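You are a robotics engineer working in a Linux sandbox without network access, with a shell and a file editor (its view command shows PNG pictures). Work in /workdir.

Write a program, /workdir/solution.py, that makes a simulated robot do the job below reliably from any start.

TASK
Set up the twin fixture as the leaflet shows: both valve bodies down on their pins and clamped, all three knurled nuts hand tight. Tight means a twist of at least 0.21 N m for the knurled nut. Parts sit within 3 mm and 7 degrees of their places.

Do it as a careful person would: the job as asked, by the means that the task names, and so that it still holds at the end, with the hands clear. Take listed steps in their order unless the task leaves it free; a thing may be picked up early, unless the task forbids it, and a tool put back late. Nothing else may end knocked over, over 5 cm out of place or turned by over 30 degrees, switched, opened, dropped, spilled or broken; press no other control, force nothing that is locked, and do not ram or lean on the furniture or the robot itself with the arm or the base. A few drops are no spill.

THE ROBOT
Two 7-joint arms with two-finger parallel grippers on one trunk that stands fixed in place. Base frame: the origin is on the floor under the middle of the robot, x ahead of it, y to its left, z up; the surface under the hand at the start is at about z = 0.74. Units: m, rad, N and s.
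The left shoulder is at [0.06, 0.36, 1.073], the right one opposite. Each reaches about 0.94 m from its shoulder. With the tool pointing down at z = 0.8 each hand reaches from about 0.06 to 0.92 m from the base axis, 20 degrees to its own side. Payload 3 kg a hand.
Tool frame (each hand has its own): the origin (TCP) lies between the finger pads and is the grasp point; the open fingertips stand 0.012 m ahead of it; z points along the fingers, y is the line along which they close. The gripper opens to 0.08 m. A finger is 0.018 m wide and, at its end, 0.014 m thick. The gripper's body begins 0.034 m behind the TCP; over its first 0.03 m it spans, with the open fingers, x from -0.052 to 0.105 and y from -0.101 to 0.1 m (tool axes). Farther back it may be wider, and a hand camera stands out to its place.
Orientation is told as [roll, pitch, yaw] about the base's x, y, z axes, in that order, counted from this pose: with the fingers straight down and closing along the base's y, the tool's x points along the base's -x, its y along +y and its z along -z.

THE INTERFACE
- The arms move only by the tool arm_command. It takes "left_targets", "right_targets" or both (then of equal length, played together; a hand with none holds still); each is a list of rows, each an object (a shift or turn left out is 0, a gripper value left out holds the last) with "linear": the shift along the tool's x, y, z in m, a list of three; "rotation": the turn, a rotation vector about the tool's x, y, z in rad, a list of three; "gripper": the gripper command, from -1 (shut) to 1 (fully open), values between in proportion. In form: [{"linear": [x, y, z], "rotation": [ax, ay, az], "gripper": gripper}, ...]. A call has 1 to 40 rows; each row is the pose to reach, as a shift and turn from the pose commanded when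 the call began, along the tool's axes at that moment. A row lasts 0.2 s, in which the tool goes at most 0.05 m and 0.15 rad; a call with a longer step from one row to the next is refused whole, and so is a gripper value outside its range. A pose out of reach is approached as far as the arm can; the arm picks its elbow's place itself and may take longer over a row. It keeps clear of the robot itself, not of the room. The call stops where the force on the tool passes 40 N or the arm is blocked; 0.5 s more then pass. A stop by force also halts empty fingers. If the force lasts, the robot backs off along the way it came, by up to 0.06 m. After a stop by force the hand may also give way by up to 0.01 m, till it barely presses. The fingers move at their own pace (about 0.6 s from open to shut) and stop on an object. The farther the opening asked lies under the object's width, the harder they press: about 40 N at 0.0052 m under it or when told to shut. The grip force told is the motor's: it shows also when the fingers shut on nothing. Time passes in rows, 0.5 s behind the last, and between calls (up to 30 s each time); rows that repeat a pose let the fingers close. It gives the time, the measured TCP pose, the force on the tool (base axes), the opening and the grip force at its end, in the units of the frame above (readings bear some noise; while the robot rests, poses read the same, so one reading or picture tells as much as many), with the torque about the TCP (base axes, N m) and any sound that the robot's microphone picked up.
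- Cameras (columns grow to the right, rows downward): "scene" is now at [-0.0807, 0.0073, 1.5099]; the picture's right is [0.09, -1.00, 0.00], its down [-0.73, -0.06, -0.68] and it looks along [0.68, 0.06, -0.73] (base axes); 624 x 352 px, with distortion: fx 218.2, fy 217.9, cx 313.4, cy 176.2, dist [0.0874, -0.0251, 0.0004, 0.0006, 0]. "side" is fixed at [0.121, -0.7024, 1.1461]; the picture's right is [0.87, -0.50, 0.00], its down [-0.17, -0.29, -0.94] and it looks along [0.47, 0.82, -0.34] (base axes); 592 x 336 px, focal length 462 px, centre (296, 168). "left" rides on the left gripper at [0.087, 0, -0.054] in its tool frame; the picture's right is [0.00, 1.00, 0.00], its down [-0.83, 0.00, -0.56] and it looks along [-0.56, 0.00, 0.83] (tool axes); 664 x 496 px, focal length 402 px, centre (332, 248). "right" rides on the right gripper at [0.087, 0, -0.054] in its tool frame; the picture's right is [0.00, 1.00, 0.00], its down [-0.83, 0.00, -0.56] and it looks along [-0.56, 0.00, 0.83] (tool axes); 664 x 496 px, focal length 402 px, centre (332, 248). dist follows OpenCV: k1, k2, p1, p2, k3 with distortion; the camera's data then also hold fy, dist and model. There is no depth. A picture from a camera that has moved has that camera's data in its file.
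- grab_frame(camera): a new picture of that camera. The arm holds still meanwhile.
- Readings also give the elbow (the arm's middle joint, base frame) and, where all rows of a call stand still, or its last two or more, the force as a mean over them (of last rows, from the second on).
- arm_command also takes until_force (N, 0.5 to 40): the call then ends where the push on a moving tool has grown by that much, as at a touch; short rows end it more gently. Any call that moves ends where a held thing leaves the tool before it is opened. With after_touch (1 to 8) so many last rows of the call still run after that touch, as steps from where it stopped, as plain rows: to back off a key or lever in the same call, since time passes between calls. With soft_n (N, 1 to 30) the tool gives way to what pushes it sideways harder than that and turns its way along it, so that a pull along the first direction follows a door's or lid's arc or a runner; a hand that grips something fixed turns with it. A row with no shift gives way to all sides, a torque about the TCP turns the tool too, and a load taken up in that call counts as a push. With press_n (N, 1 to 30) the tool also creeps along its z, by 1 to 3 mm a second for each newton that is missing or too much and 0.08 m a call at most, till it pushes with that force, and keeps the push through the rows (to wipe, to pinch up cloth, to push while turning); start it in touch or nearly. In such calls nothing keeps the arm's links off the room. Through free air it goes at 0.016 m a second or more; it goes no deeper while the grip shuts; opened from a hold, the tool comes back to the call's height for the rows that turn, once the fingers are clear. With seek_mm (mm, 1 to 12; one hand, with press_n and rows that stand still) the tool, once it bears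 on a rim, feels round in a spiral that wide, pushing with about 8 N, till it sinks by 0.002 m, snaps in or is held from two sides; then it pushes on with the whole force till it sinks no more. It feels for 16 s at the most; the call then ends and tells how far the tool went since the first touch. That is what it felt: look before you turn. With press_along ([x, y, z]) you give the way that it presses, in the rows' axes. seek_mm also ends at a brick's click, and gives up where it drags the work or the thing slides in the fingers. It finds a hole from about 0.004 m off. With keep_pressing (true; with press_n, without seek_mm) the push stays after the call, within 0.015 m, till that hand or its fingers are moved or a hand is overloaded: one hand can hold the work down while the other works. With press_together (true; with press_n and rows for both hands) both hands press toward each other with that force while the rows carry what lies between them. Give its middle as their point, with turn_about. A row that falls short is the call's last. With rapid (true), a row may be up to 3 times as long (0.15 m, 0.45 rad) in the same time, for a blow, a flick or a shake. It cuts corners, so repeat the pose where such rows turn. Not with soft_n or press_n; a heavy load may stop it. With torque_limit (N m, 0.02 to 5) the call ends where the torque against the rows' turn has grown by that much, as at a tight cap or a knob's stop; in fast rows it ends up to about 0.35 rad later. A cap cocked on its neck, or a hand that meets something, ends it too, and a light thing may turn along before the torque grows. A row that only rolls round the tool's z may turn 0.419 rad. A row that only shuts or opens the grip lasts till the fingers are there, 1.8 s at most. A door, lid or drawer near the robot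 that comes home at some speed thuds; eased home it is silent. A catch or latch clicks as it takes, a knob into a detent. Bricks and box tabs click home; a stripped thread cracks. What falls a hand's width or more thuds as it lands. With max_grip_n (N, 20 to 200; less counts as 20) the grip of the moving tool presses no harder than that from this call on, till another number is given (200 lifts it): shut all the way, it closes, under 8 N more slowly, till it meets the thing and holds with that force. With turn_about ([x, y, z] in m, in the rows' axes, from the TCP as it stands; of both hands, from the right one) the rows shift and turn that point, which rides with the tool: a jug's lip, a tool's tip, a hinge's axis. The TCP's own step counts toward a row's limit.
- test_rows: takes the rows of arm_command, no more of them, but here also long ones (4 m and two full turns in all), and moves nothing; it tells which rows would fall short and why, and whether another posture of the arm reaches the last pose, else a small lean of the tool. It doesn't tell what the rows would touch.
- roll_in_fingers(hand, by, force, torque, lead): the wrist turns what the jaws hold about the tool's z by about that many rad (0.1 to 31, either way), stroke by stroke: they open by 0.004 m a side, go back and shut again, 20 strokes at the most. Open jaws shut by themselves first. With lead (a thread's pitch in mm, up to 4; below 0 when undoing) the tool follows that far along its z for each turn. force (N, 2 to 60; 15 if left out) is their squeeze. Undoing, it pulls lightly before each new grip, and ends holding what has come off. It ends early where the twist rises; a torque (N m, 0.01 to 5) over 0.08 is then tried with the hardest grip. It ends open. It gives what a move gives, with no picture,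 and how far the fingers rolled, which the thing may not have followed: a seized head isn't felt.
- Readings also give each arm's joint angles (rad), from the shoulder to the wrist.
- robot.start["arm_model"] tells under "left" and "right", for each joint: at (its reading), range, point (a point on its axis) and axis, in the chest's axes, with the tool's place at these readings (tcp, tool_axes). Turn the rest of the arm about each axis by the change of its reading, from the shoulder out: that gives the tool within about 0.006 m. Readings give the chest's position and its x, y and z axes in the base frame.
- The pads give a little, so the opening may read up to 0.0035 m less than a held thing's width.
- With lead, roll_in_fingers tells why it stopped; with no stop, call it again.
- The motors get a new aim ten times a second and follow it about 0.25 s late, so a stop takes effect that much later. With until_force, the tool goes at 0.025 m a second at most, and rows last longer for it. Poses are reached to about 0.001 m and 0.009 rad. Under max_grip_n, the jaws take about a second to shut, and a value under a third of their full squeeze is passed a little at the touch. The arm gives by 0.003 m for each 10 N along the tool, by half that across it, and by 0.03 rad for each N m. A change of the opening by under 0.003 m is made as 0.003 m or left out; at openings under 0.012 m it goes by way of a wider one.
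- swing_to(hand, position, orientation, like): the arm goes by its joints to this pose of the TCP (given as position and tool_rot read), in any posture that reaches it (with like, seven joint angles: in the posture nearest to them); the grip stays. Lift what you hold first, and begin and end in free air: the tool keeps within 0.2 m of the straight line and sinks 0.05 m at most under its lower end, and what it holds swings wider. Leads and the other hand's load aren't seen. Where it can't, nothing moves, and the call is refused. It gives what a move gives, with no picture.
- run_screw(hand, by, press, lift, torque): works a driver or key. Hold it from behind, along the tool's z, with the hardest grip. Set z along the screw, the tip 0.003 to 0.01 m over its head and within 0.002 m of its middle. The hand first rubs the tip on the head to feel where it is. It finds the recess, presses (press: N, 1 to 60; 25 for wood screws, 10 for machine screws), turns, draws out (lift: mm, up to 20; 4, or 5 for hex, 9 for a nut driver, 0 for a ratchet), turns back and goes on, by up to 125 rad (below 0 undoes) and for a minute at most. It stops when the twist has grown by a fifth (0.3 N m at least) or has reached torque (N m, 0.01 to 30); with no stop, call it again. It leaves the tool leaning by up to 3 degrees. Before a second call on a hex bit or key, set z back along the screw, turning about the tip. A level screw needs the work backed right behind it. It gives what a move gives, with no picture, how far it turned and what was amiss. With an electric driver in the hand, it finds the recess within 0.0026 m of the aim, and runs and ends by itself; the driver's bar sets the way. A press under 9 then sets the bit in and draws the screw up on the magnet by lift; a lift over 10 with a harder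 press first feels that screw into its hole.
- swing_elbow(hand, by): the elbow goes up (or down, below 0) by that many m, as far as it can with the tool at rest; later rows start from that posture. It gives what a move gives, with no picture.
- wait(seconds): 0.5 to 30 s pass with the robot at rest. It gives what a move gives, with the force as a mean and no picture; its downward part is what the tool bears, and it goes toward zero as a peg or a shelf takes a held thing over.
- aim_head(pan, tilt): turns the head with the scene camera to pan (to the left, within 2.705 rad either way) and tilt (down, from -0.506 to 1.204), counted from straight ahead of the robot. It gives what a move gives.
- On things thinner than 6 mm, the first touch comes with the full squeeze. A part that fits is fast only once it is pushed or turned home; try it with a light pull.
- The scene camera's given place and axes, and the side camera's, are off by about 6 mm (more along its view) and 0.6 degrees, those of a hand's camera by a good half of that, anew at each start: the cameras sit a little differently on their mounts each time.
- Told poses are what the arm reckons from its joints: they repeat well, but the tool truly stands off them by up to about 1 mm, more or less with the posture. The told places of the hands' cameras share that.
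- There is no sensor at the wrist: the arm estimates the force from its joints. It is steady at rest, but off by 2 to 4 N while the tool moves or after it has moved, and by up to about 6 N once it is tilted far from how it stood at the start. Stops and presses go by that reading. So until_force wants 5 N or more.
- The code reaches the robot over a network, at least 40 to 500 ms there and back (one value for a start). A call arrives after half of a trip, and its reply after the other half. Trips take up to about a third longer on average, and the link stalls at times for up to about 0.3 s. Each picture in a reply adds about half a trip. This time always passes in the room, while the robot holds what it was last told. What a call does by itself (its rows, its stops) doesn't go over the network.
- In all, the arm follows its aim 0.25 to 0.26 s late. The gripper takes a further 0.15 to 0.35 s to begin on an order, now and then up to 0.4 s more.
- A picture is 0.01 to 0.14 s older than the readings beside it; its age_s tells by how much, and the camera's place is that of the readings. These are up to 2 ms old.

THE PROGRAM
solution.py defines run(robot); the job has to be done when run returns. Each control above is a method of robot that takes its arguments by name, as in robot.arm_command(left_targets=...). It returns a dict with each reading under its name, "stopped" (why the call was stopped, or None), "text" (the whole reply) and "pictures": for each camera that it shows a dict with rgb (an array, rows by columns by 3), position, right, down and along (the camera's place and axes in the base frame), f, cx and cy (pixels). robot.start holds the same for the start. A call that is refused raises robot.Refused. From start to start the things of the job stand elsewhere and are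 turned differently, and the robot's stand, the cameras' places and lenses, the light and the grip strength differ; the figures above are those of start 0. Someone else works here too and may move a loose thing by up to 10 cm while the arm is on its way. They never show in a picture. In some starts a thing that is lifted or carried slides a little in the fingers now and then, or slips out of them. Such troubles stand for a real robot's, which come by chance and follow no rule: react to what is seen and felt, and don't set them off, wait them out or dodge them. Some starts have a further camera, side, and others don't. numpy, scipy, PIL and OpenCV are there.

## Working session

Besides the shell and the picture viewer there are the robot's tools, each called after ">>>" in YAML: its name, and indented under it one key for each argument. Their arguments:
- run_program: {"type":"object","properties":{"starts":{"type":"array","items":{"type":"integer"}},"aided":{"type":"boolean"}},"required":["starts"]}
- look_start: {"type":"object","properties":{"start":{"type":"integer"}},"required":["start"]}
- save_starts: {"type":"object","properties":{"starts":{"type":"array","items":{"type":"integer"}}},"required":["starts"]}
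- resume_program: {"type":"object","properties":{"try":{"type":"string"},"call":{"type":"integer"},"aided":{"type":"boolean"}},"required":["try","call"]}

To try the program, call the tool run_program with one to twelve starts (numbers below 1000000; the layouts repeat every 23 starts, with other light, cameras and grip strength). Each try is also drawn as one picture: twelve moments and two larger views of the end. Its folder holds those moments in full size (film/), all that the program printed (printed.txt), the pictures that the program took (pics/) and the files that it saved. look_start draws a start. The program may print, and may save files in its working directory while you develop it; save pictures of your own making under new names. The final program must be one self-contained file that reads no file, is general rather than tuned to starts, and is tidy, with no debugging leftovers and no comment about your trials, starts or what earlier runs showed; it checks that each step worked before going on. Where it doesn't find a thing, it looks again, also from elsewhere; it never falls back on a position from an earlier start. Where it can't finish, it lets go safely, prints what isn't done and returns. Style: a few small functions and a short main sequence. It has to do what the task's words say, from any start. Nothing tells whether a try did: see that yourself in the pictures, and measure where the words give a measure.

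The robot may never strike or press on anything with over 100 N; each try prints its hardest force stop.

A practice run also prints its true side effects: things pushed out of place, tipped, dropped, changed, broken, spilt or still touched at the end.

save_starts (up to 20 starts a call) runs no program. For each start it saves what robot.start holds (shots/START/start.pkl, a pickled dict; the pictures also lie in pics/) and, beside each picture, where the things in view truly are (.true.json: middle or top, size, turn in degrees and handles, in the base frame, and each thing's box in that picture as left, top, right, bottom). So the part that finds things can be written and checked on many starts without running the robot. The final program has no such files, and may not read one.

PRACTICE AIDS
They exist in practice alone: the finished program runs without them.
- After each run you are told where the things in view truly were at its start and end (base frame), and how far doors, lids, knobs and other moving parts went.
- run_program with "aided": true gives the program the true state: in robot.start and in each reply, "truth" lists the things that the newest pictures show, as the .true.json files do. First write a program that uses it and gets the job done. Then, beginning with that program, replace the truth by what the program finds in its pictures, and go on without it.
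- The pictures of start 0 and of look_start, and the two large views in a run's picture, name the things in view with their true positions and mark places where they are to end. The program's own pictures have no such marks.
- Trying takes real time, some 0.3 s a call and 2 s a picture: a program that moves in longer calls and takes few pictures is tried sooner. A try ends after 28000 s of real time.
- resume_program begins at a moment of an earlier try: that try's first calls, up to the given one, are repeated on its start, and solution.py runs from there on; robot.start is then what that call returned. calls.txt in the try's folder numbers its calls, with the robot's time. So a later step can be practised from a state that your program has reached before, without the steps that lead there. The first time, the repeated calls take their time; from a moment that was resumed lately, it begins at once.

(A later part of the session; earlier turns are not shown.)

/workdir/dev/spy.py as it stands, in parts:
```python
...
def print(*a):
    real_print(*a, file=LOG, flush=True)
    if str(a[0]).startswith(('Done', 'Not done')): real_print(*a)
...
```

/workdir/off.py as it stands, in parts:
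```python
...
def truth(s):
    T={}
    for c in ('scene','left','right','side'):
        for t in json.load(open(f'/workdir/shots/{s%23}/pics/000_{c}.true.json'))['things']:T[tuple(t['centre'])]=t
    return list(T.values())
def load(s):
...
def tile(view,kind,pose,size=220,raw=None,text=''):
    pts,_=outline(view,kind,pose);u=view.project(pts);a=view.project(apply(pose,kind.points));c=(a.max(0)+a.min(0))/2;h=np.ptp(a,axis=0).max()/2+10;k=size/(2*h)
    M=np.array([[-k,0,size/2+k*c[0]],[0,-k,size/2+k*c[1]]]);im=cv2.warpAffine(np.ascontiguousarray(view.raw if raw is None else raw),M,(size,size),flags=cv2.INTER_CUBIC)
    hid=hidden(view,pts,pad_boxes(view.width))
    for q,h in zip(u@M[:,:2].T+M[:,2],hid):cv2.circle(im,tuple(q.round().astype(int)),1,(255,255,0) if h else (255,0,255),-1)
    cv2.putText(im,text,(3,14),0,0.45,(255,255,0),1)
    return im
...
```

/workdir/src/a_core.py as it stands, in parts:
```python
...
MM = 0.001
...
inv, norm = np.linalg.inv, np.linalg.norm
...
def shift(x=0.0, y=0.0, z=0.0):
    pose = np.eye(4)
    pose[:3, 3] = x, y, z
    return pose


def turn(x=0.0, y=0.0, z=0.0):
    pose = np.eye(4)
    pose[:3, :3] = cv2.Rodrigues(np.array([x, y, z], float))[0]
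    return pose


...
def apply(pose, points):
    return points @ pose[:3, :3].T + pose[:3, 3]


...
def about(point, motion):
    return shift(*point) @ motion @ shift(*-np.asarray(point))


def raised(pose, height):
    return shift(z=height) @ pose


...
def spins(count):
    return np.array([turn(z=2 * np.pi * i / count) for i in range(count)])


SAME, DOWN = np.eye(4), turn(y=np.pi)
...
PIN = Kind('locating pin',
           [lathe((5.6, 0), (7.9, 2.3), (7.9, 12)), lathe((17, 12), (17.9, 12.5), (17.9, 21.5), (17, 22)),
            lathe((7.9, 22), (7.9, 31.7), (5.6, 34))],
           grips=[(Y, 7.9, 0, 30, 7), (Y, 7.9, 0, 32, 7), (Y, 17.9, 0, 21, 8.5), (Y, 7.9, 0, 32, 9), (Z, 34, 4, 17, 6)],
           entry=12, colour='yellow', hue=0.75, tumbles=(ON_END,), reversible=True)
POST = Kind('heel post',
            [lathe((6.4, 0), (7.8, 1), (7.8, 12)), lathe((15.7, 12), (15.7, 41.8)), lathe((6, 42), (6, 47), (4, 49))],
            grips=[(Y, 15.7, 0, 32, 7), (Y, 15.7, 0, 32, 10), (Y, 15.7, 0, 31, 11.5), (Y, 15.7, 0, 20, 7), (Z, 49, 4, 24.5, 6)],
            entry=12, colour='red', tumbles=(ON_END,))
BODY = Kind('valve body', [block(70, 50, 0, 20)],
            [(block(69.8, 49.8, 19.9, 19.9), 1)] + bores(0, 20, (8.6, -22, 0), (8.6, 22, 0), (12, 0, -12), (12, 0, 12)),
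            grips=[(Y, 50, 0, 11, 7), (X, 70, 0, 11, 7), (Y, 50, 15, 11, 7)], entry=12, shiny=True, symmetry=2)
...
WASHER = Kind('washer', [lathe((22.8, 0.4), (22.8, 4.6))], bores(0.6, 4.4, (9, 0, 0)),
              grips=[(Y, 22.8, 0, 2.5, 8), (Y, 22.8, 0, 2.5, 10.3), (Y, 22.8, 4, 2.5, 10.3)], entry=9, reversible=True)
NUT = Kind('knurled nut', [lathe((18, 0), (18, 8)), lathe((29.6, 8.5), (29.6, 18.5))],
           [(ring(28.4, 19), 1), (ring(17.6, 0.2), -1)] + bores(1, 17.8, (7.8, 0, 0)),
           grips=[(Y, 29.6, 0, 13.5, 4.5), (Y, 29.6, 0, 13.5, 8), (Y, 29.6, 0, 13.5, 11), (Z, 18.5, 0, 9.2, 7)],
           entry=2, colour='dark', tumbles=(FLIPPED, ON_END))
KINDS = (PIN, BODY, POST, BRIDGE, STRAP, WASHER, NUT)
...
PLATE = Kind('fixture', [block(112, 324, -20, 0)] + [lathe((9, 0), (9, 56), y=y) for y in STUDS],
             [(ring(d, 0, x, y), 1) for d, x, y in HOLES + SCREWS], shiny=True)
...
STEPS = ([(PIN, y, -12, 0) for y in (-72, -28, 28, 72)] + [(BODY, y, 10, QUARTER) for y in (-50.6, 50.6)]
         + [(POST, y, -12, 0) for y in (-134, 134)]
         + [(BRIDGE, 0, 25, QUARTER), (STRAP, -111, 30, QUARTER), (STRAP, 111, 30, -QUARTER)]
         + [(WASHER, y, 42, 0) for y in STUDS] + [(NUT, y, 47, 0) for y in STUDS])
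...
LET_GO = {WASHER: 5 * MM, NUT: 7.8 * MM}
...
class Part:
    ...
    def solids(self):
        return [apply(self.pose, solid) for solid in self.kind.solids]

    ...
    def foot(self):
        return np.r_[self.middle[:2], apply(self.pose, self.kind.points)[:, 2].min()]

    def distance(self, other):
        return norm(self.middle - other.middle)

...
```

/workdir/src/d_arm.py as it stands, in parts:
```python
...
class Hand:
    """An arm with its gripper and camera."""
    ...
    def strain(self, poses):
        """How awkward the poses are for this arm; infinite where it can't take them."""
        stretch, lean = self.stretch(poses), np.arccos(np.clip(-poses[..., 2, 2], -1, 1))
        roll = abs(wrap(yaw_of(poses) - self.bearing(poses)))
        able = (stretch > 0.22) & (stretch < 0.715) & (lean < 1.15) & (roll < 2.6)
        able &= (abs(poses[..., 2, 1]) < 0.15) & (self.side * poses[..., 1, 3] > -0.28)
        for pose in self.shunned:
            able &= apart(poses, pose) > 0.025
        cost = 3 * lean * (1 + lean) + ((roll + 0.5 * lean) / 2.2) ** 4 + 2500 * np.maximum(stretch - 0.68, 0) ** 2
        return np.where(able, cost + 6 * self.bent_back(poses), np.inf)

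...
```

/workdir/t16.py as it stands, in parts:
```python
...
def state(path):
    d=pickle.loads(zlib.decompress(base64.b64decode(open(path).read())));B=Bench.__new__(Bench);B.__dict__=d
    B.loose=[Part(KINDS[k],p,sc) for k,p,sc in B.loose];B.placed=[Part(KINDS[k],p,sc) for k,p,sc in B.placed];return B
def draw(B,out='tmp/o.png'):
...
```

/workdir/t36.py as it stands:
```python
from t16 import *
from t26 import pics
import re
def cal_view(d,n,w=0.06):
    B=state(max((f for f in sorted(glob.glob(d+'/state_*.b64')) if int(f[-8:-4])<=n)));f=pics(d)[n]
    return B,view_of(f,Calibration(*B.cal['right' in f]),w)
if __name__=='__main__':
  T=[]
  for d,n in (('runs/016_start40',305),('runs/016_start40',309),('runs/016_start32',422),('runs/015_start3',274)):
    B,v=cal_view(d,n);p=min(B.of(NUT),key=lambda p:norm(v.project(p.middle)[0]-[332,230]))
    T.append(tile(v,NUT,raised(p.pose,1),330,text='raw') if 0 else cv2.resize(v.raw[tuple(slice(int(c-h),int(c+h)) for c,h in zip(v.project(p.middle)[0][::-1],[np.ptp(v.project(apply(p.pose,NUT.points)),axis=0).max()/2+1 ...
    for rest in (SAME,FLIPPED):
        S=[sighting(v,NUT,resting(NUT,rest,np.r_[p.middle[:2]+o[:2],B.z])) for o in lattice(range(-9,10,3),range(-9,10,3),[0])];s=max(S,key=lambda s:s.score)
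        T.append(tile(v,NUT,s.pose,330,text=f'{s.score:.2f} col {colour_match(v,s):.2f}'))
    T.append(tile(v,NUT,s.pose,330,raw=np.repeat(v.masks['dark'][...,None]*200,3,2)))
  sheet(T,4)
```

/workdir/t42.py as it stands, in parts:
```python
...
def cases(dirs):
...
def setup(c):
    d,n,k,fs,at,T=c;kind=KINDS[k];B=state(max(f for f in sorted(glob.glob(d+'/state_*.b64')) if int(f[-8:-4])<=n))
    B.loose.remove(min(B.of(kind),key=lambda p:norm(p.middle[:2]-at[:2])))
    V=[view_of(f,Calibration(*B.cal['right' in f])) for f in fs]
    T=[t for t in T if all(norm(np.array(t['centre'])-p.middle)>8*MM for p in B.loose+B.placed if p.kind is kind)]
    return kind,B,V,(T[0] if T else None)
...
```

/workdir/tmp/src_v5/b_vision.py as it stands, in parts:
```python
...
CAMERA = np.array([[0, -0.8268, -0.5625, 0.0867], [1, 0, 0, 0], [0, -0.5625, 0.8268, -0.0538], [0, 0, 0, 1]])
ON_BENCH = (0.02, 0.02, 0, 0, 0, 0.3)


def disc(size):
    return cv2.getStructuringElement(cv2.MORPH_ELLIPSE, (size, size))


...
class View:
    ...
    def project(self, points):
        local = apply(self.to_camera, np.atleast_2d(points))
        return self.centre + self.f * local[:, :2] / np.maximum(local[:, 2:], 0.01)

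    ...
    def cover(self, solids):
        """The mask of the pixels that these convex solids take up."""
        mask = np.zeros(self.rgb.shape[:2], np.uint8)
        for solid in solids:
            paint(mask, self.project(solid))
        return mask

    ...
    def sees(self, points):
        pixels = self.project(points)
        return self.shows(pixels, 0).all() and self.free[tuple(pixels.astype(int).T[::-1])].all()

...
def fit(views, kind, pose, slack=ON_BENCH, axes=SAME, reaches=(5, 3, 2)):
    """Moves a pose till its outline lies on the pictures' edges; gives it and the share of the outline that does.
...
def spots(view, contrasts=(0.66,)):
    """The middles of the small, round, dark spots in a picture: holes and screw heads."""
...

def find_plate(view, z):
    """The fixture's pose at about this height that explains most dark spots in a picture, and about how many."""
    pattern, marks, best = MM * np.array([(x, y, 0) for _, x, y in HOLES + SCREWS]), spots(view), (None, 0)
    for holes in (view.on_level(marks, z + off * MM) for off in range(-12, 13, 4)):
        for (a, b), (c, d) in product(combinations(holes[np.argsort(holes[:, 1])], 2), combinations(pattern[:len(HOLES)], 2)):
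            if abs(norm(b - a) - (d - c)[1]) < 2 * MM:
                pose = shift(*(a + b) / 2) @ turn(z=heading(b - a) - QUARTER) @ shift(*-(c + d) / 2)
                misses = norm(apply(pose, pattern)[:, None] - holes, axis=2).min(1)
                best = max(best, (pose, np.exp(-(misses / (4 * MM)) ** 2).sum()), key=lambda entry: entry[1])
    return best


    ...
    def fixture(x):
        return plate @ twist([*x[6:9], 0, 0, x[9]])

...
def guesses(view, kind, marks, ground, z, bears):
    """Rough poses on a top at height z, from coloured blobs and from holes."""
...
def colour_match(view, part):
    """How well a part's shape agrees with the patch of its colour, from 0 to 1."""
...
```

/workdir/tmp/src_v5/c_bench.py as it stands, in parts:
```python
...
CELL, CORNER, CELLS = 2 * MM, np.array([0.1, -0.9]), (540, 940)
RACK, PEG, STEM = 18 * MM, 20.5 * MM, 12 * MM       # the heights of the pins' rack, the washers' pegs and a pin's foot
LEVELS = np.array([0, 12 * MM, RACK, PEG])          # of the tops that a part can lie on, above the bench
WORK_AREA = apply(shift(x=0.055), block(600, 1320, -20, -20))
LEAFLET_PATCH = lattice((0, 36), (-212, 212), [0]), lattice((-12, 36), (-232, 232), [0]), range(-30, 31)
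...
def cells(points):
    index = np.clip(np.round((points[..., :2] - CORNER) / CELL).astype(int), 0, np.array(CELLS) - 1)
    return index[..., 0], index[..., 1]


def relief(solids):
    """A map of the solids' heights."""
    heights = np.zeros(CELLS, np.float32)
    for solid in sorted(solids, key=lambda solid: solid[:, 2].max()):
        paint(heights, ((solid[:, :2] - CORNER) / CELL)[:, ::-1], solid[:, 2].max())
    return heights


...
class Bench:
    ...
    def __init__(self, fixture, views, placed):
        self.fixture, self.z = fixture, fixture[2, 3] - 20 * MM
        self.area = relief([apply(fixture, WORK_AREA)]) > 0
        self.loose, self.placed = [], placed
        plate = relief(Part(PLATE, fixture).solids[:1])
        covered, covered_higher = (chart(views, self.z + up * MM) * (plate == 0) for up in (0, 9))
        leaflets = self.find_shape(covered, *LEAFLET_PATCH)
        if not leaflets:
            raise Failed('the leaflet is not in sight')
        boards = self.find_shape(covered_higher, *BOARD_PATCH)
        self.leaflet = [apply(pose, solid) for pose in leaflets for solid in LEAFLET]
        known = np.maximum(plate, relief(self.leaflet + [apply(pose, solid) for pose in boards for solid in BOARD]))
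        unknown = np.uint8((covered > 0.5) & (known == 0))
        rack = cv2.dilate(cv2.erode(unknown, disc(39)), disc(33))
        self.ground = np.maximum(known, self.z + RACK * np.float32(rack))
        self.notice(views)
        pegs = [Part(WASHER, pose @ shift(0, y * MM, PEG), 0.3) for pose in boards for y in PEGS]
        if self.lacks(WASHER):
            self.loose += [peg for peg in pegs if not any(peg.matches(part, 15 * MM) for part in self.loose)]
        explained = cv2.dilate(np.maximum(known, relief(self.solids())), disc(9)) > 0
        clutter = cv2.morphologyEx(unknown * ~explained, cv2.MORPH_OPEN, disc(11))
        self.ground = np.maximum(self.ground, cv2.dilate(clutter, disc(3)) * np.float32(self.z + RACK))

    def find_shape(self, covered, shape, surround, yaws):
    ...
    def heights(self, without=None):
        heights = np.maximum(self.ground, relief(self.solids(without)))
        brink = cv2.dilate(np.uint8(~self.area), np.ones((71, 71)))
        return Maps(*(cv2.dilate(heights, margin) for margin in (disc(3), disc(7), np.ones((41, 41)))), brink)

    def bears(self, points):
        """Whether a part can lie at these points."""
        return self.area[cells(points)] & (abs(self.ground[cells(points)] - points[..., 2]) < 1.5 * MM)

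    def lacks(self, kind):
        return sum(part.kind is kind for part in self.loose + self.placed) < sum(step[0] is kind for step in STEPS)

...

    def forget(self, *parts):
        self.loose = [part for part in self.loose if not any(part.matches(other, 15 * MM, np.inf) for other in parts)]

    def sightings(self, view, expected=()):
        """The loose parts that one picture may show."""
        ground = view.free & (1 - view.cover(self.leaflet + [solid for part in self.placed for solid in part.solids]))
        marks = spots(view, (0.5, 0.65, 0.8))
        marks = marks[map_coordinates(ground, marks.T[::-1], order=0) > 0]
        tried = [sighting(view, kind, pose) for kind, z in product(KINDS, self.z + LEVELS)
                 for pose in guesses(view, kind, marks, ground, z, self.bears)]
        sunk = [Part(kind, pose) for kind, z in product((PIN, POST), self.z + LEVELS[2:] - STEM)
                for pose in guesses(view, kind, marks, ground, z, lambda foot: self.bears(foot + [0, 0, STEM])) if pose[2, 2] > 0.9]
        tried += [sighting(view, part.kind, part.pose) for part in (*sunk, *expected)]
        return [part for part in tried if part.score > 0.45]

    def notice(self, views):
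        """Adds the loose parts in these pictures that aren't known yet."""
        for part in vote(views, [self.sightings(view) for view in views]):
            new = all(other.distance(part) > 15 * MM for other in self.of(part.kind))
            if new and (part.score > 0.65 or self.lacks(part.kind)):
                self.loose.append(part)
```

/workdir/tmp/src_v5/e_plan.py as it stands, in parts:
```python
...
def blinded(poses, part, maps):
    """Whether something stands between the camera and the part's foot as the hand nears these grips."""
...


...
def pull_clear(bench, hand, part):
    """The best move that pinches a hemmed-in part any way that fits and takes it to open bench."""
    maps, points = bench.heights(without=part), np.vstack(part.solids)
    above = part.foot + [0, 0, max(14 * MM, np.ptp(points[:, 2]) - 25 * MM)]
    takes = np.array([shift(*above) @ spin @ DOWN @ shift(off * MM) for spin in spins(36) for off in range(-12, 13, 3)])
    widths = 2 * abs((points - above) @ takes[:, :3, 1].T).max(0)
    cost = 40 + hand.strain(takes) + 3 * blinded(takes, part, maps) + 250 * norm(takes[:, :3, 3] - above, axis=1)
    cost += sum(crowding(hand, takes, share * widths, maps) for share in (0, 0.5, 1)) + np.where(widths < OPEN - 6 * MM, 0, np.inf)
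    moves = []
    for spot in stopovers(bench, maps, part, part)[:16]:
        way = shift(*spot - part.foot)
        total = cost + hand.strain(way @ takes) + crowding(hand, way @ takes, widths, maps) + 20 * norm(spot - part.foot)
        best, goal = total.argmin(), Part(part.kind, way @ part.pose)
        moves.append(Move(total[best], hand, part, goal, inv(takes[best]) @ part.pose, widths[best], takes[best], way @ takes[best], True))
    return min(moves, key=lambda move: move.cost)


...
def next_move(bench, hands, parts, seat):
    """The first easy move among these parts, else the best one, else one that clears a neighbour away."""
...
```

View /workdir/tmp/o.png

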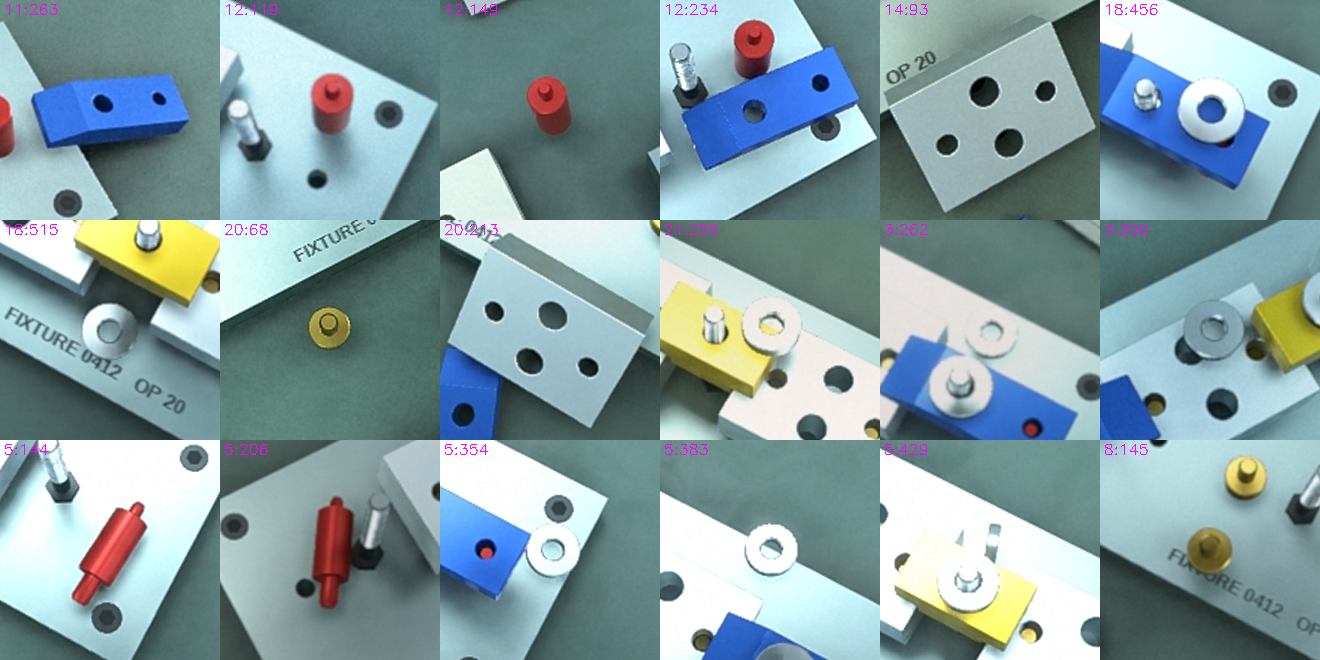

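```bash
cd /workdir; cat > t43.py <<'E'
from t42 import *
from multiprocessing import Pool
ANY=(0.01,0.01,0.01,0.3,0.3,0.3)
TILTS=[SAME]+[spin@turn(x=lean)@spin.T for lean in (0.25,0.5) for spin in spins(8)]
def rings(view):
    grey=np.uint8(view.rgb.min(2))
    found=cv2.HoughCircles(grey,cv2.HOUGH_GRADIENT,1,8,param1=20,param2=12,minRadius=14,maxRadius=30)
    return np.empty((0,2)) if found is None else found[0,:12,:2]
def stranded(self,views,kind,dbg=None):
    known=self.loose+self.placed
    def free(feet):
        return self.area[cells(feet)]&(feet[...,2]<reach[cells(feet)])
    reach=cv2.dilate(np.maximum(self.ground,relief(self.solids())),disc(31)).clip(self.z)+8*MM
    def fitted(pose):
        part=Part(kind,*fit(views,kind,pose,ANY,reaches=(7,4,2)))
        part.score*=np.mean([colour_match(v,part) for v in views])*all(part.distance(o)>8*MM for o in known)
        return part
    rough=[]
    for view in views:
        ground=view.free&(1-view.cover([s for p in known if p.kind.colour==kind.colour for s in p.solids]))
        marks=rings(view) if kind is WASHER else spots(view,(0.5,0.65,0.8))
        marks=marks[map_coordinates(ground,marks.T[::-1],order=0)>0]
        rough+=[pose for z in self.z+MM*np.arange(0,70,5) for pose in guesses(view,kind,marks,ground,z,free)]
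    t0=time.time();parts=sorted(map(fitted,rough),key=lambda p:-p.score);t1=time.time();s1=parts[0].score if parts else 0
    for count in (6,2):
        parts=sorted([fitted(about(p.middle,tilt)@p.pose) for p in parts[:count] for tilt in TILTS],key=lambda p:-p.score)
    if dbg is not None:dbg+=[len(rough),round(t1-t0),round(time.time()-t1),round(s1,2)]
    return parts
def one(c):
    kind,B,V,t=setup(c);dbg=[];t0=time.time();P=stranded(B,V,kind,dbg);p=P[0] if P else Part(kind,SAME,0)
    e=(np.array(t['centre'])-p.middle)*1e3;tilt=np.degrees(np.arccos(np.clip(p.pose[2,2],-1,1)))
    ok=norm(e)<4
    return f'{"  " if ok else "XX"} {c[0][14:]}:{c[1]} {kind.name[:6]} sc {p.score:.2f} err {e.round(1)} tilt {tilt:.0f}/{t.get("tilt")} {dbg} {time.time()-t0:.0f}s'
if __name__=='__main__':
    C=cases(sorted(glob.glob('runs/017_*')))
    if sys.argv[1:]:C=[c for c in C if f'{c[0][14:]}:{c[1]}' in sys.argv[1:] or KINDS[c[2]].name.split()[-1] in sys.argv[1:]]
    for r in Pool(2).imap(one,C):print(r,flush=True)
E
OMP_NUM_THREADS=1 timeout 570 python3 t43.py
```

```text
   0:152 bridge sc 0.93 err [-0.8  1.1 -1.2] tilt 179/180 [84, 3, 6, np.float64(0.9)] 9s
   11:132 heel p sc 0.95 err [ 0.2  1.  -1.3] tilt 87/90 [18, 1, 4, np.float64(0.96)] 5s
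   11:173 heel p sc 0.94 err [-0.4  0.9 -1. ] tilt 90/90 [41, 1, 4, np.float64(0.94)] 6s
   11:234 bridge sc 0.97 err [-0.3  0.9 -1.9] tilt 3/0 [48, 2, 5, np.float64(0.92)] 7s
   11:263 strap  sc 0.92 err [ 0.4  0.4 -0.9] tilt 21/20 [146, 6, 5, np.float64(0.92)] 12s
   12:119 heel p sc 0.83 err [-0.9  0.1 -0.6] tilt 1/0 [36, 1, 4, np.float64(0.84)] 6s
   12:149 heel p sc 0.97 err [-0.3  0.6 -0.2] tilt 0/0 [23, 1, 4, np.float64(0.97)] 5s
   12:179 bridge sc 0.93 err [-1.4  0.3 -1.5] tilt 94/90 [144, 5, 5, np.float64(0.91)] 11s
   12:234 strap  sc 0.96 err [-1.3  0.2  0.1] tilt 2/0 [310, 11, 4, np.float64(0.95)] 17s
   14:93 valve  sc 0.95 err [-0.5 -0.2  0. ] tilt 28/28 [138, 6, 6, np.float64(0.96)] 12s
   16:201 washer sc 0.80 err [ 1.2  0.6 -0.6] tilt 7/180 [275, 4, 2, np.float64(0.79)] 7s
   16:230 washer sc 0.88 err [ 0.4  0.6 -0.8] tilt 3/180 [333, 5, 2, np.float64(0.87)] 7s
   16:263 washer sc 0.93 err [ 1.   1.3 -1.1] tilt 12/180 [277, 6, 3, np.float64(0.93)] 9s
   16:293 knurle sc 0.69 err [ 0.8  0.6 -0.6] tilt 5/0 [688, 23, 6, np.float64(0.7)] 29s
   16:325 knurle sc 0.66 err [ 1.4 -0.1 -2.1] tilt 178/180 [863, 36, 6, np.float64(0.64)] 46s
   18:172 bridge sc 0.92 err [ 0.4  0.3 -0.7] tilt 178/180 [48, 2, 6, np.float64(0.92)] 9s
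   18:239 strap  sc 0.97 err [ 0.  -0.6 -0.3] tilt 178/180 [68, 3, 5, np.float64(0.94)] 9s
   18:314 strap  sc 0.98 err [ 0.1 -0.1 -1. ] tilt 1/0 [144, 6, 6, np.float64(0.97)] 12s
   18:456 washer sc 0.80 err [ 0.2  0.2 -1.1] tilt 15/0 [277, 6, 4, np.float64(0.74)] 10s
   18:515 washer sc 0.72 err [ 0.5  0.2 -0.8] tilt 21/0 [323, 8, 3, np.float64(0.71)] 11s
   20:68 locati sc 0.91 err [-0.8 -0.2 -1.9] tilt 4/0 [36, 1, 4, np.float64(0.9)] 6s
   20:97 locati sc 0.90 err [-0.6  0.3 -1.2] tilt 90/90 [14, 0, 4, np.float64(0.89)] 5s
   20:213 valve  sc 0.99 err [-0.4 -0.6 -0.7] tilt 36/36 [115, 6, 7, np.float64(0.99)] 13s
   21:226 washer sc 0.81 err [ 0.1  0.6 -2.6] tilt 16/0 [238, 5, 3, np.float64(0.79)] 8s
   21:255 washer sc 0.69 err [-0.7  0.3 -1.6] tilt 17/0 [288, 7, 3, np.float64(0.66)] 10s
XX 22:201 washer sc 0.47 err [-90.1   9.  -19.1] tilt 58/180 [195, 4, 3, np.float64(0.43)] 8s
XX 22:230 washer sc 0.49 err [-192.    84.3  -16.2] tilt 27/0 [135, 2, 2, np.float64(0.47)] 6s
   3:233 washer sc 0.96 err [1.5 1.3 0.5] tilt 17/0 [275, 6, 3, np.float64(0.91)] 9s
   3:262 washer sc 0.48 err [ 0.4  0.5 -2. ] tilt 22/0 [328, 8, 3, np.float64(0.48)] 11s
XX 3:300 washer sc 0.88 err [-164.9  -28.7    0.6] tilt 47/0 [273, 6, 3, np.float64(0.44)] 9s
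   5:144 heel p sc 0.98 err [ 0.6  0.1 -0.3] tilt 91/90 [50, 2, 5, np.float64(0.95)] 7s
   5:206 heel p sc 0.88 err [ 0.7  0.7 -0.2] tilt 93/90 [112, 4, 5, np.float64(0.89)] 10s
   5:249 bridge sc 0.96 err [ 0.2  0.6 -1.3] tilt 5/0 [48, 2, 5, np.float64(0.95)] 8s
   5:279 strap  sc 0.84 err [2.  1.5 0.8] tilt 13/0 [144, 6, 6, np.float64(0.89)] 13s
   5:323 strap  sc 0.96 err [0.2 0.9 0.4] tilt 1/0 [48, 2, 5, np.float64(0.88)] 8s
   5:354 washer sc 0.65 err [ 0.2  1.  -3.7] tilt 23/0 [345, 8, 3, np.float64(0.57)] 12s
   5:383 washer sc 0.81 err [-0.2  0.   0.3] tilt 10/0 [275, 7, 3, np.float64(0.81)] 10s
XX 5:429 washer sc 0.39 err [ 72.7 -13.   12.8] tilt 22/90 [263, 7, 3, np.float64(0.37)] 10s
   8:70 locati sc 0.93 err [-0.7 -0.2 -0. ] tilt 90/90 [12, 0, 5, np.float64(0.9)] 6s
   8:145 locati sc 0.79 err [0.4 0.3 0.5] tilt 9/180 [41, 1, 4, np.float64(0.77)] 6s
```

```bash
cd /workdir; cat > t44.py <<'E'
from t42 import *
C=[setup(c) for c in cases(sorted(glob.glob('runs/017_*'))) if KINDS[c[2]] is WASHER]
def rank(v,t,f):
    m=f(v);u=v.project(np.array(t['centre'])+[0,0,0.001])[0]
    if not v.sees(np.array(t['centre'])):return '.'
    i=np.nonzero(norm(m-u,axis=1)<4.5)[0];return str(i[0]) if len(i) else 'X'
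def hough(p1,p2,dp=1,blur=0,md=8):
    def f(v):
        g=v.rgb.mean(2)
        if blur:g=cv2.GaussianBlur(g,(0,0),blur)
        r=cv2.HoughCircles(np.uint8(g),cv2.HOUGH_GRADIENT,dp,md,param1=p1,param2=p2,minRadius=14,maxRadius=30)
        return np.empty((0,2)) if r is None else r[0,:60,:2]
    return f
def radial(sat):
    def f(v):
        g=cv2.GaussianBlur(v.rgb.mean(2),(0,0),0.8);s=cv2.Sobel(g,-1,1,0)+1j*cv2.Sobel(g,-1,0,1);s=s**2/(abs(s)**2+sat**2)
        y,x=np.mgrid[-32:33,-32:33];z=x+1j*y;r=abs(z)+1e-9;best=0
        for R in range(16,28,2):
            k=sum(np.exp(-((r-q)/1.5)**2)/q for q in (R,0.4*R))*(z/r)**2
            best=np.maximum(best,cv2.filter2D(s.real,-1,k.real)+cv2.filter2D(s.imag,-1,k.imag))
        p=np.argwhere(best==cv2.dilate(best,disc(11)));p=p[np.argsort(-best[tuple(p.T)])][:60];return p[:,::-1]
    return f
for name,f in (('h20/12',hough(20,12)),('h20/8',hough(20,8)),('h12/10',hough(12,10,1,0.8)),('h20 dp2',hough(20,20,2)),('h12 dp2',hough(12,20,2,0.8,12)),('rad10',radial(10)),('rad25',radial(25))):
    print(name.ljust(8),' | '.join(','.join(rank(v,t,f) for v in V) for k,B,V,t in C))
E
python3 t44.py
```

```text
h20/12   17,X,4 | X,9,1 | 8,23,0 | 1,2,7 | 12,4,5 | 1,3,6 | 0,2,2 | X,X,X | X,X,X | 3,0,2 | 8,6,3 | 1,2,7 | 22,X,8 | 3,6,7 | X,X,X
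h20/8    27,X,7 | X,23,1 | 16,45,0 | 1,2,11 | 16,5,6 | 1,3,8 | 0,2,2 | X,X,X | X,X,X | 7,0,3 | 16,10,4 | 1,2,9 | 53,X,9 | 3,16,11 | X,X,X
h12/10   27,19,X | 15,0,1 | 0,0,0 | 0,1,5 | 2,3,10 | 14,3,10 | 0,9,3 | X,X,X | X,X,X | 0,0,1 | 6,9,6 | 1,1,2 | 55,31,0 | 5,X,X | X,X,X
h20 dp2  X,X,12 | X,X,X | X,X,23 | 15,1,0 | 7,14,9 | 0,3,18 | 24,2,0 | X,X,X | 9,X,X | 37,3,0 | 15,X,7 | 0,X,10 | X,16,8 | 4,1,14 | X,X,X
h12 dp2  X,X,2 | 0,X,X | 14,X,17 | 2,1,0 | X,15,X | 0,17,16 | 23,3,0 | X,X,X | 33,X,X | 0,3,0 | X,X,3 | 0,X,2 | X,X,16 | 6,0,8 | X,X,X
rad10    0,0,0 | 0,0,0 | 0,0,0 | 0,1,0 | 4,4,3 | 0,0,0 | 6,3,1 | 0,0,0 | 0,1,0 | 0,0,0 | 1,4,1 | 1,1,X | 15,1,1 | 0,0,8 | X,59,X
rad25    0,0,0 | 0,0,0 | 0,0,0 | 0,0,0 | 7,3,4 | 0,0,0 | 8,5,1 | 0,0,0 | 0,1,0 | 0,0,0 | 2,6,2 | 1,9,X | 14,1,1 | 0,0,7 | X,55,55
```

```bash
cd /workdir; python3 - <<'E'
p='src/b_vision.py';s=open(p).read()
s=s.replace("""ON_BENCH = (0.02, 0.02, 0, 0, 0, 0.3)
""","""ON_BENCH, ANYHOW = (0.02, 0.02, 0, 0, 0, 0.3), (0.01, 0.01, 0.01, 0.3, 0.3, 0.3)      # how far a guess may be off
""")
s=s.replace("""def find_plate(view, z):""","""def rings(view):
    \"\"\"The middles of the patches in a picture that look most like a washer from above.\"\"\"
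    grey, (y, x) = cv2.GaussianBlur(view.rgb.mean(2), (0, 0), 0.8), np.mgrid[-32:33, -32:33]
    slope, likeness = cv2.Sobel(grey, -1, 1, 0) + 1j * cv2.Sobel(grey, -1, 0, 1), 0
    edge = slope ** 2 / (abs(slope) ** 2 + 100)
    for size in range(16, 28, 2):
        kernel = sum(np.exp(2j * np.arctan2(y, x) - ((np.hypot(x, y) - radius) / 1.5) ** 2) / radius for radius in (size, 0.4 * size))
        likeness = np.maximum(likeness, cv2.filter2D(edge.real, -1, kernel.real) + cv2.filter2D(edge.imag, -1, kernel.imag))
    peaks = np.argwhere(likeness == cv2.dilate(likeness, disc(11)))
    return peaks[np.argsort(-likeness[tuple(peaks.T)])[:10], ::-1]


def find_plate(view, z):""")
open(p,'w').write(s)
p='src/c_bench.py';s=open(p).read()
s=s.replace("""WORK_AREA =""","""TILTS = [SAME] + [spin @ turn(x=lean) @ spin.T for lean in (0.25, 0.5) for spin in spins(8)]
WORK_AREA =""")
s=s.replace("""        sunk = [Part(kind, pose) for kind, z in product((PIN, POST), self.z + LEVELS[2:] - STEM)
                for pose in guesses(view, kind, marks, ground, z, lambda foot: self.bears(foot + [0, 0, STEM])) if pose[2, 2] > 0.9]
""","""        sunk = [Part(kind, pose) for kind in (PIN, POST) for pose in
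                guesses(view, kind, marks, ground, self.z + RACK - STEM, lambda foot: self.bears(foot + [0, 0, STEM])) if pose[2, 2] > 0.9]
""")
s+='''
    def notice_stray(self, views, kind):
        """Adds a lost part that these pictures show in any attitude; it may lean on something or lie on other parts."""
        known, tops = self.loose + self.placed, np.maximum(self.ground, relief(self.solids())).clip(self.z)
        ceiling = np.where(self.area, cv2.dilate(tops, disc(31)) + 8 * MM, 0)

        def fitted(pose, slack):
            part = Part(kind, *fit(views, kind, pose, slack, reaches=(7, 4, 2)))
            part.score *= np.mean([colour_match(view, part) for view in views]) * all(part.distance(other) > 12 * MM for other in known)
            return part

        def best(parts, count):
            return sorted(parts, key=lambda part: -part.score)[:count]

        rough = []
        for view in views:
            ground = view.free & (1 - view.cover([solid for part in known if part.kind.colour == kind.colour for solid in part.solids]))
            marks = rings(view) if kind is WASHER else spots(view, (0.5, 0.65, 0.8))
            rough += [Part(kind, pose) for z in self.z + MM * np.arange(0, 70, 5)
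                      for pose in guesses(view, kind, marks, ground, z, lambda foot: foot[..., 2] < ceiling[cells(foot)])]
        drops = [tops[cells(part.foot)] - part.foot[2] for part in rough]
        level = [fitted(raised(part.pose, drop), ON_BENCH) for part, drop in zip(rough, drops) if abs(drop) < 3 * MM]
        leaning = [fitted(part.pose, ANYHOW) for part in rough]
        for count in (6, 2):
            leaning = [fitted(about(part.middle, tilt) @ part.pose, ANYHOW) for part, tilt in product(best(leaning, count), TILTS)]
        self.dbg = best(level, 1), best(leaning, 1)
        self.loose += [part for part in best(level + [Part(kind, p.pose, 0.8 * p.score) for p in leaning], 1) if part.score > 0.4]
'''
open(p,'w').write(s)
E
cat > t43.py <<'E'
from t42 import *
from multiprocessing import Pool
def one(c):
    kind,B,V,t=setup(c);t0=time.time();B.notice_stray(V,kind);o=f'{c[0][14:]}:{c[1]} {kind.name[:6]} tilt {t.get("tilt")}'
    for P in B.dbg:
        if P:p=P[0];e=(np.array(t['centre'])-p.middle)*1e3;o+=f' | {p.score:.2f} '+(f'z{e[2]:.1f} t{np.degrees(np.arccos(np.clip(p.pose[2,2],-1,1))):.0f}' if norm(e)<5 else 'XX')
    return o+f' {time.time()-t0:.0f}s'
if __name__=='__main__':
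    C=cases(sorted(glob.glob('runs/017_*')))
    if sys.argv[1:]:C=[c for c in C if f'{c[0][14:]}:{c[1]}' in sys.argv[1:] or KINDS[c[2]].name.split()[-1] in sys.argv[1:]]
    for r in Pool(2).imap(one,C):print(r,flush=True)
E
OMP_NUM_THREADS=1 timeout 570 python3 t43.py
```

```text
0:152 bridge tilt 180 | 0.89 z-0.9 t180 | 0.93 z-1.2 t179 8s
11:132 heel p tilt 90 | 0.91 z-0.1 t90 | 0.95 z-1.3 t87 5s
11:173 heel p tilt 90 | 0.92 z-0.1 t90 | 0.94 z-1.0 t90 8s
11:234 bridge tilt 0 | 0.84 z-0.8 t0 | 0.97 z-1.9 t3 7s
11:263 strap  tilt 20 | 0.34 XX | 0.92 z-0.9 t21 14s
12:119 heel p tilt 0 | 0.80 z-0.7 t0 | 0.83 z-0.6 t1 6s
12:149 heel p tilt 0 | 0.97 z-0.7 t0 | 0.97 z-0.2 t0 5s
12:179 bridge tilt 90 | 0.81 z-0.0 t90 | 0.93 z-1.5 t94 8s
12:234 strap  tilt 0 | 0.94 z-0.2 t0 | 0.96 z0.1 t2 15s
14:93 valve  tilt 28 | 0.30 XX | 0.95 z0.0 t28 9s
16:201 washer tilt 180 | 0.74 z0.2 t0 | 0.80 z-0.4 t5 10s
16:230 washer tilt 180 | 0.82 z0.2 t0 | 0.89 z-0.8 t8 10s
16:263 washer tilt 180 | 0.81 z0.2 t0 | 0.93 z-0.9 t8 12s
16:293 knurle tilt 0 | 0.65 z-0.2 t0 | 0.69 z-0.6 t5 33s
16:325 knurle tilt 180 | 0.56 z-0.2 t180 | 0.66 z-2.1 t178 39s
18:172 bridge tilt 180 | 0.82 z-0.8 t180 | 0.92 z-0.7 t178 7s
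18:239 strap  tilt 180 | 0.94 z-0.3 t180 | 0.97 z-0.3 t178 6s
18:314 strap  tilt 0 | 1.00 z-0.3 t0 | 0.98 z-1.0 t1 9s
18:456 washer tilt 0 | 0.70 z-0.2 t0 | 0.85 XX 8s
18:515 washer tilt 0 | 0.62 z-0.2 t0 | 0.72 z-0.6 t24 10s
20:68 locati tilt 0 | 0.77 z-0.3 t0 | 0.91 z-1.9 t4 4s
20:97 locati tilt 90 | 0.86 z-0.3 t90 | 0.90 z-1.2 t90 4s
20:213 valve  tilt 36 | 0.15 XX | 0.99 z-0.7 t36 10s
21:226 washer tilt 0 | 0.75 z-1.1 t0 | 0.81 z-2.6 t16 8s
21:255 washer tilt 0 | 0.69 z-1.1 t0 | 0.69 z-1.5 t15 9s
22:201 washer tilt 180 | 0.82 z0.9 t0 | 0.86 z-1.8 t17 8s
22:230 washer tilt 0 | 0.87 z0.9 t0 | 0.94 z-0.1 t7 10s
3:233 washer tilt 0 | 0.85 z0.4 t0 | 0.95 z0.5 t17 11s
3:262 washer tilt 0 | 0.44 z0.4 t0 | 0.48 z-2.0 t22 13s
3:300 washer tilt 0 | 0.55 z0.4 t0 | 0.65 z-4.6 t17 13s
5:144 heel p tilt 90 | 0.95 z-0.5 t90 | 0.98 z-0.3 t91 7s
5:206 heel p tilt 90 | 0.81 z-0.5 t90 | 0.88 z-0.2 t93 9s
5:249 bridge tilt 0 | 0.81 z-1.1 t0 | 0.96 z-1.3 t5 8s
5:279 strap  tilt 0 | 0.91 z-0.6 t0 | 0.84 z0.8 t13 13s
5:323 strap  tilt 0 | 0.89 z-0.6 t0 | 0.96 z0.4 t1 9s
5:354 washer tilt 0 | 0.54 z-0.5 t0 | 0.64 z-2.4 t21 10s
5:383 washer tilt 0 | 0.78 z-0.5 t0 | 0.81 z0.3 t9 11s
5:429 washer tilt 90 | 0.22 XX | 0.43 XX 12s
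8:70 locati tilt 90 | 0.86 z-0.6 t90 | 0.93 z-0.0 t90 4s
8:145 locati tilt 180 | 0.53 z-0.6 t0 | 0.79 z0.5 t9 5s
```

```bash
cd /workdir; cat > t45.py <<'E'
# false positives: the dropped part is made known, then ask for several kinds
from t42 import *
from multiprocessing import Pool
def one(c):
    kind,B,V,t=setup(c);B.notice_stray(V,kind);o=f'{c[0][14:]}:{c[1]}';T=truth(int(c[0][14:]))
    for k in {kind,WASHER,PIN,BODY}:
        keep=list(B.loose);B.notice_stray(V,k);B.loose=keep
        for P,f in zip(B.dbg,(1,0.8)):
            if P and P[0].score*f>0.33:o+=f' | {k.name[:6]} {P[0].score*f:.2f} {(apply(inv(B.fixture),P[0].middle)*1e3).round()}'
    return o
if __name__=='__main__':
    C=cases(sorted(glob.glob('runs/017_*')));C=[c for i,c in enumerate(C) if i%2==0 and KINDS[c[2]] is not NUT or c[1] in (456,293)]
    for r in Pool(2).imap(one,C):print(r,flush=True)
E
OMP_NUM_THREADS=1 timeout 575 python3 t45.py
```

```text
0:152 | valve  0.35 [ 160. -109.   -4.]
11:173 | washer 0.39 [ 18. 349.  -0.]
11:263 | valve  0.35 [-39.  -2. -22.] | washer 0.47 [ 151. -312.   -8.]
12:149 | washer 0.42 [14. 92.  2.] | washer 0.49 [230.  58.  29.]
12:234 | valve  0.46 [ 191. -116.   -2.] | washer 0.47 [ 132. -279.   -9.]
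16:201 | valve  0.33 [ 168. -113.   19.] | valve  0.40 [ 186. -100.   -3.] | washer 0.41 [ 103. -228.  -17.]
16:263 | washer 0.42 [100. -61.   4.]
16:293 | washer 0.57 [ -78. -362.   10.]
18:239 | valve  0.45 [ 240. -144.   -1.] | washer 0.64 [  15. -271.  -12.]
18:456 | valve  0.35 [-43. -12. -24.] | washer 0.68 [  14. -270.   -8.]
20:68 | washer 0.36 [-78.  42.  16.] | washer 0.39 [-170. -134.    1.]
20:213 | valve  0.34 [-73. -49. -19.] | washer 0.38 [  -6. -317.  -18.] | washer 0.48 [ -15. -283.   14.]
21:255 | valve  0.41 [195. -16.  -5.] | washer 0.51 [  32. -179.    1.]
22:230
3:262 | valve  0.36 [165. -54. -10.] | washer 0.45 [231. -94.  -5.]
5:144 | valve  0.36 [187. -87.  10.] | washer 0.44 [ 153. -248.  -10.]
5:249
5:323
5:383 | valve  0.37 [ 221. -102.   -6.] | washer 0.44 [ 155. -259.  -27.]
8:70 | washer 0.35 [ -0. -64.  18.]
```

```bash
cd /workdir; python3 - <<'E'
p='src/c_bench.py';s=open(p).read()
s=s.replace("""        explained = cv2.dilate(np.maximum(known, relief(self.solids())), disc(9)) > 0
        clutter = cv2.morphologyEx(unknown * ~explained, cv2.MORPH_OPEN, disc(11))
        self.ground = np.maximum(self.ground, cv2.dilate(clutter, disc(3)) * np.float32(self.z + RACK))
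""","")
s=s.replace("""        self.ground = np.maximum(known, self.z + RACK * np.float32(rack))
        self.notice(views)
""","""        self.ground = np.maximum(known, self.z + RACK * np.float32(rack))
        self.unexplained = unknown & (cv2.dilate(np.maximum(known, relief(self.solids())), disc(9)) == 0)
        self.notice(views)
""")
s=s.replace("""        heights = np.maximum(self.ground, relief(self.solids(without)))
""","""        clutter = cv2.dilate(cv2.morphologyEx(self.unexplained, cv2.MORPH_OPEN, disc(11)), disc(3))
        heights = np.maximum.reduce([self.ground, clutter * np.float32(self.z + RACK), relief(self.solids(without))])
""")
s=s.replace("""    def forget(self, *parts):""","""    def on_fixture(self, part):
        return (abs(apply(inv(self.fixture), part.middle)) < PLATE.points.max(0) + 25 * MM).all()

    def add(self, part):
        self.loose.append(part)
        self.unexplained &= cv2.dilate(relief(part.solids), disc(9)) == 0

    def forget(self, *parts):""")
s=s.replace("""self.lacks(part.kind)):
                self.loose.append(part)""","""self.lacks(part.kind)):
                self.add(part)""")
s=s.replace("""        ceiling = np.where(self.area, cv2.dilate(tops, disc(31)) + 8 * MM, 0)
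""","""        stands = np.uint8(self.ground > np.maximum(relief(Part(PLATE, self.fixture).solids), self.z + MM))
        ceiling = np.where(self.area & (cv2.dilate(stands, disc(11)) == 0), cv2.dilate(tops, disc(31)) + 8 * MM, 0)
""")
s=s.replace("""        self.loose += [part for part in best(level + [Part(kind, p.pose, 0.8 * p.score) for p in leaning], 1) if part.score > 0.4]
""","""        for part in best(level + [Part(kind, part.pose, 0.8 * part.score) for part in leaning], 1):
            if part.score > 0.43:
                self.add(part)
""")
open(p,'w').write(s)

p='src/d_arm.py';s=open(p).read()
s=s.replace("abs(poses[..., 2, 1]) < 0.15","abs(poses[..., 2, 1]) < 0.45")
open(p,'w').write(s)

p='src/e_plan.py';s=open(p).read()
s=s.replace("""    above = part.foot + [0, 0, max(14 * MM, np.ptp(points[:, 2]) - 25 * MM)]
    takes = np.array([shift(*above) @ spin @ DOWN @ shift(off * MM) for spin in spins(36) for off in range(-12, 13, 3)])
    widths = 2 * abs((points - above) @ takes[:, :3, 1].T).max(0)
    cost = 40 + hand.strain(takes) + 3 * blinded(takes, part, maps) + 250 * norm(takes[:, :3, 3] - above, axis=1)
""","""    low, reach = part.foot + [0, 0, max(MM, np.ptp(points[:, 2]) - 37 * MM)], max(6 * MM, 0.35 * np.ptp(part.kind.points[:, 0]))
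    offs, pitches = np.array(list(product(np.linspace(-reach, reach, 9), np.linspace(-0.6, 0.6, 9)))).T
    takes = np.array([shift(*low) @ spin @ shift(off - 9 * MM * np.sin(pitch), 0, 9 * MM * abs(np.sin(pitch))) @ turn(y=pitch) @ DOWN
                      for spin in spins(36) for off, pitch in zip(offs, pitches)]) @ shift(z=-12 * MM)
    widths = 2 * abs((points - low) @ takes[:, :3, 1].T).max(0)
    cost = 40 + hand.strain(takes) + 3 * blinded(takes, part, maps) + 250 * np.tile(abs(offs), 36) + 60 * widths
""")
open(p,'w').write(s)

p='t16.py';s=open(p).read()
s=s.replace("B.__dict__=d\n","B.__dict__=d;d.setdefault('unexplained',np.zeros(CELLS,np.uint8))\n")
open(p,'w').write(s)
E
cat > t46.py <<'E'
# plan the recovery of each dropped part (detected pose cached)
from t42 import *
from multiprocessing import Pool
def chain(B,kind,part,limit=5):
    H=[Hand(R,'left'),Hand(R,'right')];k,y,z,yaw=STEPS[len(B.placed)];goal=Part(kind,B.fixture@shift(0,y*MM,z*MM+LET_GO.get(kind,0))@turn(z=yaw));o=''
    for i in range(limit):
        t0=time.time();m=next_move(B,H,[part],goal)
        if m is None:return o+' NONE'
        pt=lambda p:np.degrees(np.arctan2(p[2,0],-p[2,2]))
        o+=f' | {"R" if m.rough else ""}{"" if m.part is part else m.part.kind.name[:4]} c{m.cost:.0f} w{m.width*1e3:.0f} p{pt(m.take):.0f}>{pt(m.give):.0f} up{m.goal.pose[2,2]:.1f} {time.time()-t0:.0f}s'
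        if m.goal is goal:return o
        B.loose.remove(m.part);B.loose.append(m.goal)
        if m.part is part:part=m.goal
    return o+' LOOP'
def one(c):
    kind,B,V,t=setup(c);f=f'tmp/stray_{c[0][5:]}_{c[1]}.pkl'
    if not os.path.exists(f):
        n=len(B.loose);B.notice_stray(V,kind);pickle.dump(B.loose.pop().pose if len(B.loose)>n else None,open(f,'wb'))
    pose=pickle.load(open(f,'rb'));o=f'{c[0][14:]}:{c[1]} {kind.name[:6]} t{t.get("tilt")}'
    if pose is None:return o+' not found'
    p=Part(kind,pose);B.add(p)
    return o+(' WRONG'*int(norm(p.middle-t['centre'])>4*MM))+chain(B,kind,p)
if __name__=='__main__':
    C=cases(sorted(glob.glob('runs/017_*')))
    if sys.argv[1:]:C=[c for c in C if f'{c[0][14:]}:{c[1]}' in sys.argv[1:] or KINDS[c[2]].name.split()[-1] in sys.argv[1:]]
    for r in Pool(2).imap(one,C):print(r,flush=True)
E
OMP_NUM_THREADS=1 timeout 575 python3 t46.py
```

```text
0:152 bridge t180 | R c63 w51 p26>26 up-1.0 26s |  c85 w26 p-30>60 up0.0 15s |  c16 w26 p50>-40 up1.0 6s |  c2 w26 p-5>-5 up1.0 0s
11:132 heel p t90 |  c20 w16 p25>25 up0.0 29s |  c11 w16 p-30>60 up1.0 5s
11:173 heel p t90 | R c45 w33 p-0>-0 up0.0 27s |  c15 w16 p-0>-0 up0.0 21s |  c13 w16 p45>-45 up1.0 4s
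11:234 bridge t0 |  c2 w26 p-0>-0 up1.0 0s
11:263 strap  t20 |  c2 w26 p-15>5 up1.0 0s
12:119 heel p t0 |  c1 w16 p-0>-0 up1.0 1s
12:149 heel p t0 |  c0 w16 p-0>-0 up1.0 0s
12:179 bridge t90 | R c49 w51 p-9>-9 up0.0 27s |  c23 w48 p45>-45 up1.0 6s |  c5 w48 p-0>-0 up1.0 6s
12:234 strap  t0 |  c4 w26 p-5>-5 up1.0 5s
14:93 valve  t28 |  c5 w70 p-13>15 up1.0 4s |  c1 w50 p-0>-0 up1.0 0s
16:201 washer t180 |  c2 w23 p-0>-0 up1.0 0s
16:230 washer t180 |  c4 w23 p-0>-0 up1.0 1s
16:263 washer t180 |  c4 w23 p-0>-0 up1.0 1s
16:293 knurle t0 |  c0 w30 p-0>-0 up1.0 0s
16:325 knurle t180 |  c107 w30 p0>0 up-1.0 19s |  c107 w30 p0>0 up-1.0 19s |  c107 w30 p0>0 up-1.0 18s |  c107 w30 p0>0 up-1.0 19s |  c107 w30 p0>0 up-1.0 16s LOOP
18:172 bridge t180 |  c106 w48 p-0>-0 up-1.0 20s |  c84 w26 p-30>60 up0.0 14s |  c15 w26 p45>-45 up1.0 6s |  c2 w26 p-0>-0 up1.0 0s
18:239 strap  t180 | R c46 w42 p-0>-0 up-1.0 19s |  c114 w70 p-30>60 up0.0 7s |  c24 w70 p5>5 up0.0 13s |  c17 w70 p65>-25 up1.0 11s
18:314 strap  t0 |  c5 w70 p-0>-0 up1.0 4s
18:456 washer t0 |  c2 w23 p-0>-0 up1.0 1s
18:515 washer t0 | R c55 w23 p-9>-9 up1.0 14s |  c2 w23 p-0>-0 up1.0 1s
20:68 locati t0 |  c1 w8 p-0>-0 up1.0 0s
20:97 locati t90 | R c48 w34 p-0>-0 up0.0 32s |  c17 w18 p40>-50 up1.0 4s |  c1 w8 p-0>-0 up1.0 0s
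20:213 valve  t36 |  c6 w70 p-21>15 up1.0 3s |  c1 w50 p-0>-0 up1.0 0s
21:226 washer t0 | knur c2 w30 p-0>-0 up1.0 14s | wash c8 w23 p-0>-0 up1.0 19s | wash c7 w23 p-0>-0 up1.0 16s NONE
21:255 washer t0 |  c2 w23 p-0>-0 up1.0 0s
22:201 washer t180 | R c56 w23 p-17>-17 up1.0 15s |  c2 w23 p-0>-0 up1.0 1s
22:230 washer t0 |  c4 w23 p-0>-0 up1.0 1s
3:233 washer t0 |  c2 w23 p-0>-0 up1.0 1s
3:262 washer t0 | R c50 w23 p17>17 up1.0 15s |  c2 w23 p-0>-0 up1.0 1s
3:300 washer t0 |  c2 w23 p-0>-0 up1.0 0s
5:144 heel p t90 |  c17 w49 p-0>-0 up0.0 28s |  c11 w16 p-30>60 up1.0 5s
5:206 heel p t90 |  c20 w49 p-15>-0 up0.0 24s |  c13 w16 p45>-45 up1.0 5s
5:249 bridge t0 |  c3 w48 p-0>-0 up1.0 0s
5:279 strap  t0 |  c5 w70 p5>5 up1.0 4s
5:323 strap  t0 |  c4 w70 p-0>-0 up1.0 4s
5:354 washer t0 | R c48 w23 p-9>-9 up1.0 14s |  c2 w23 p-0>-0 up1.0 1s
5:383 washer t0 |  c4 w23 p10>10 up1.0 14s
5:429 washer t90 not found
```

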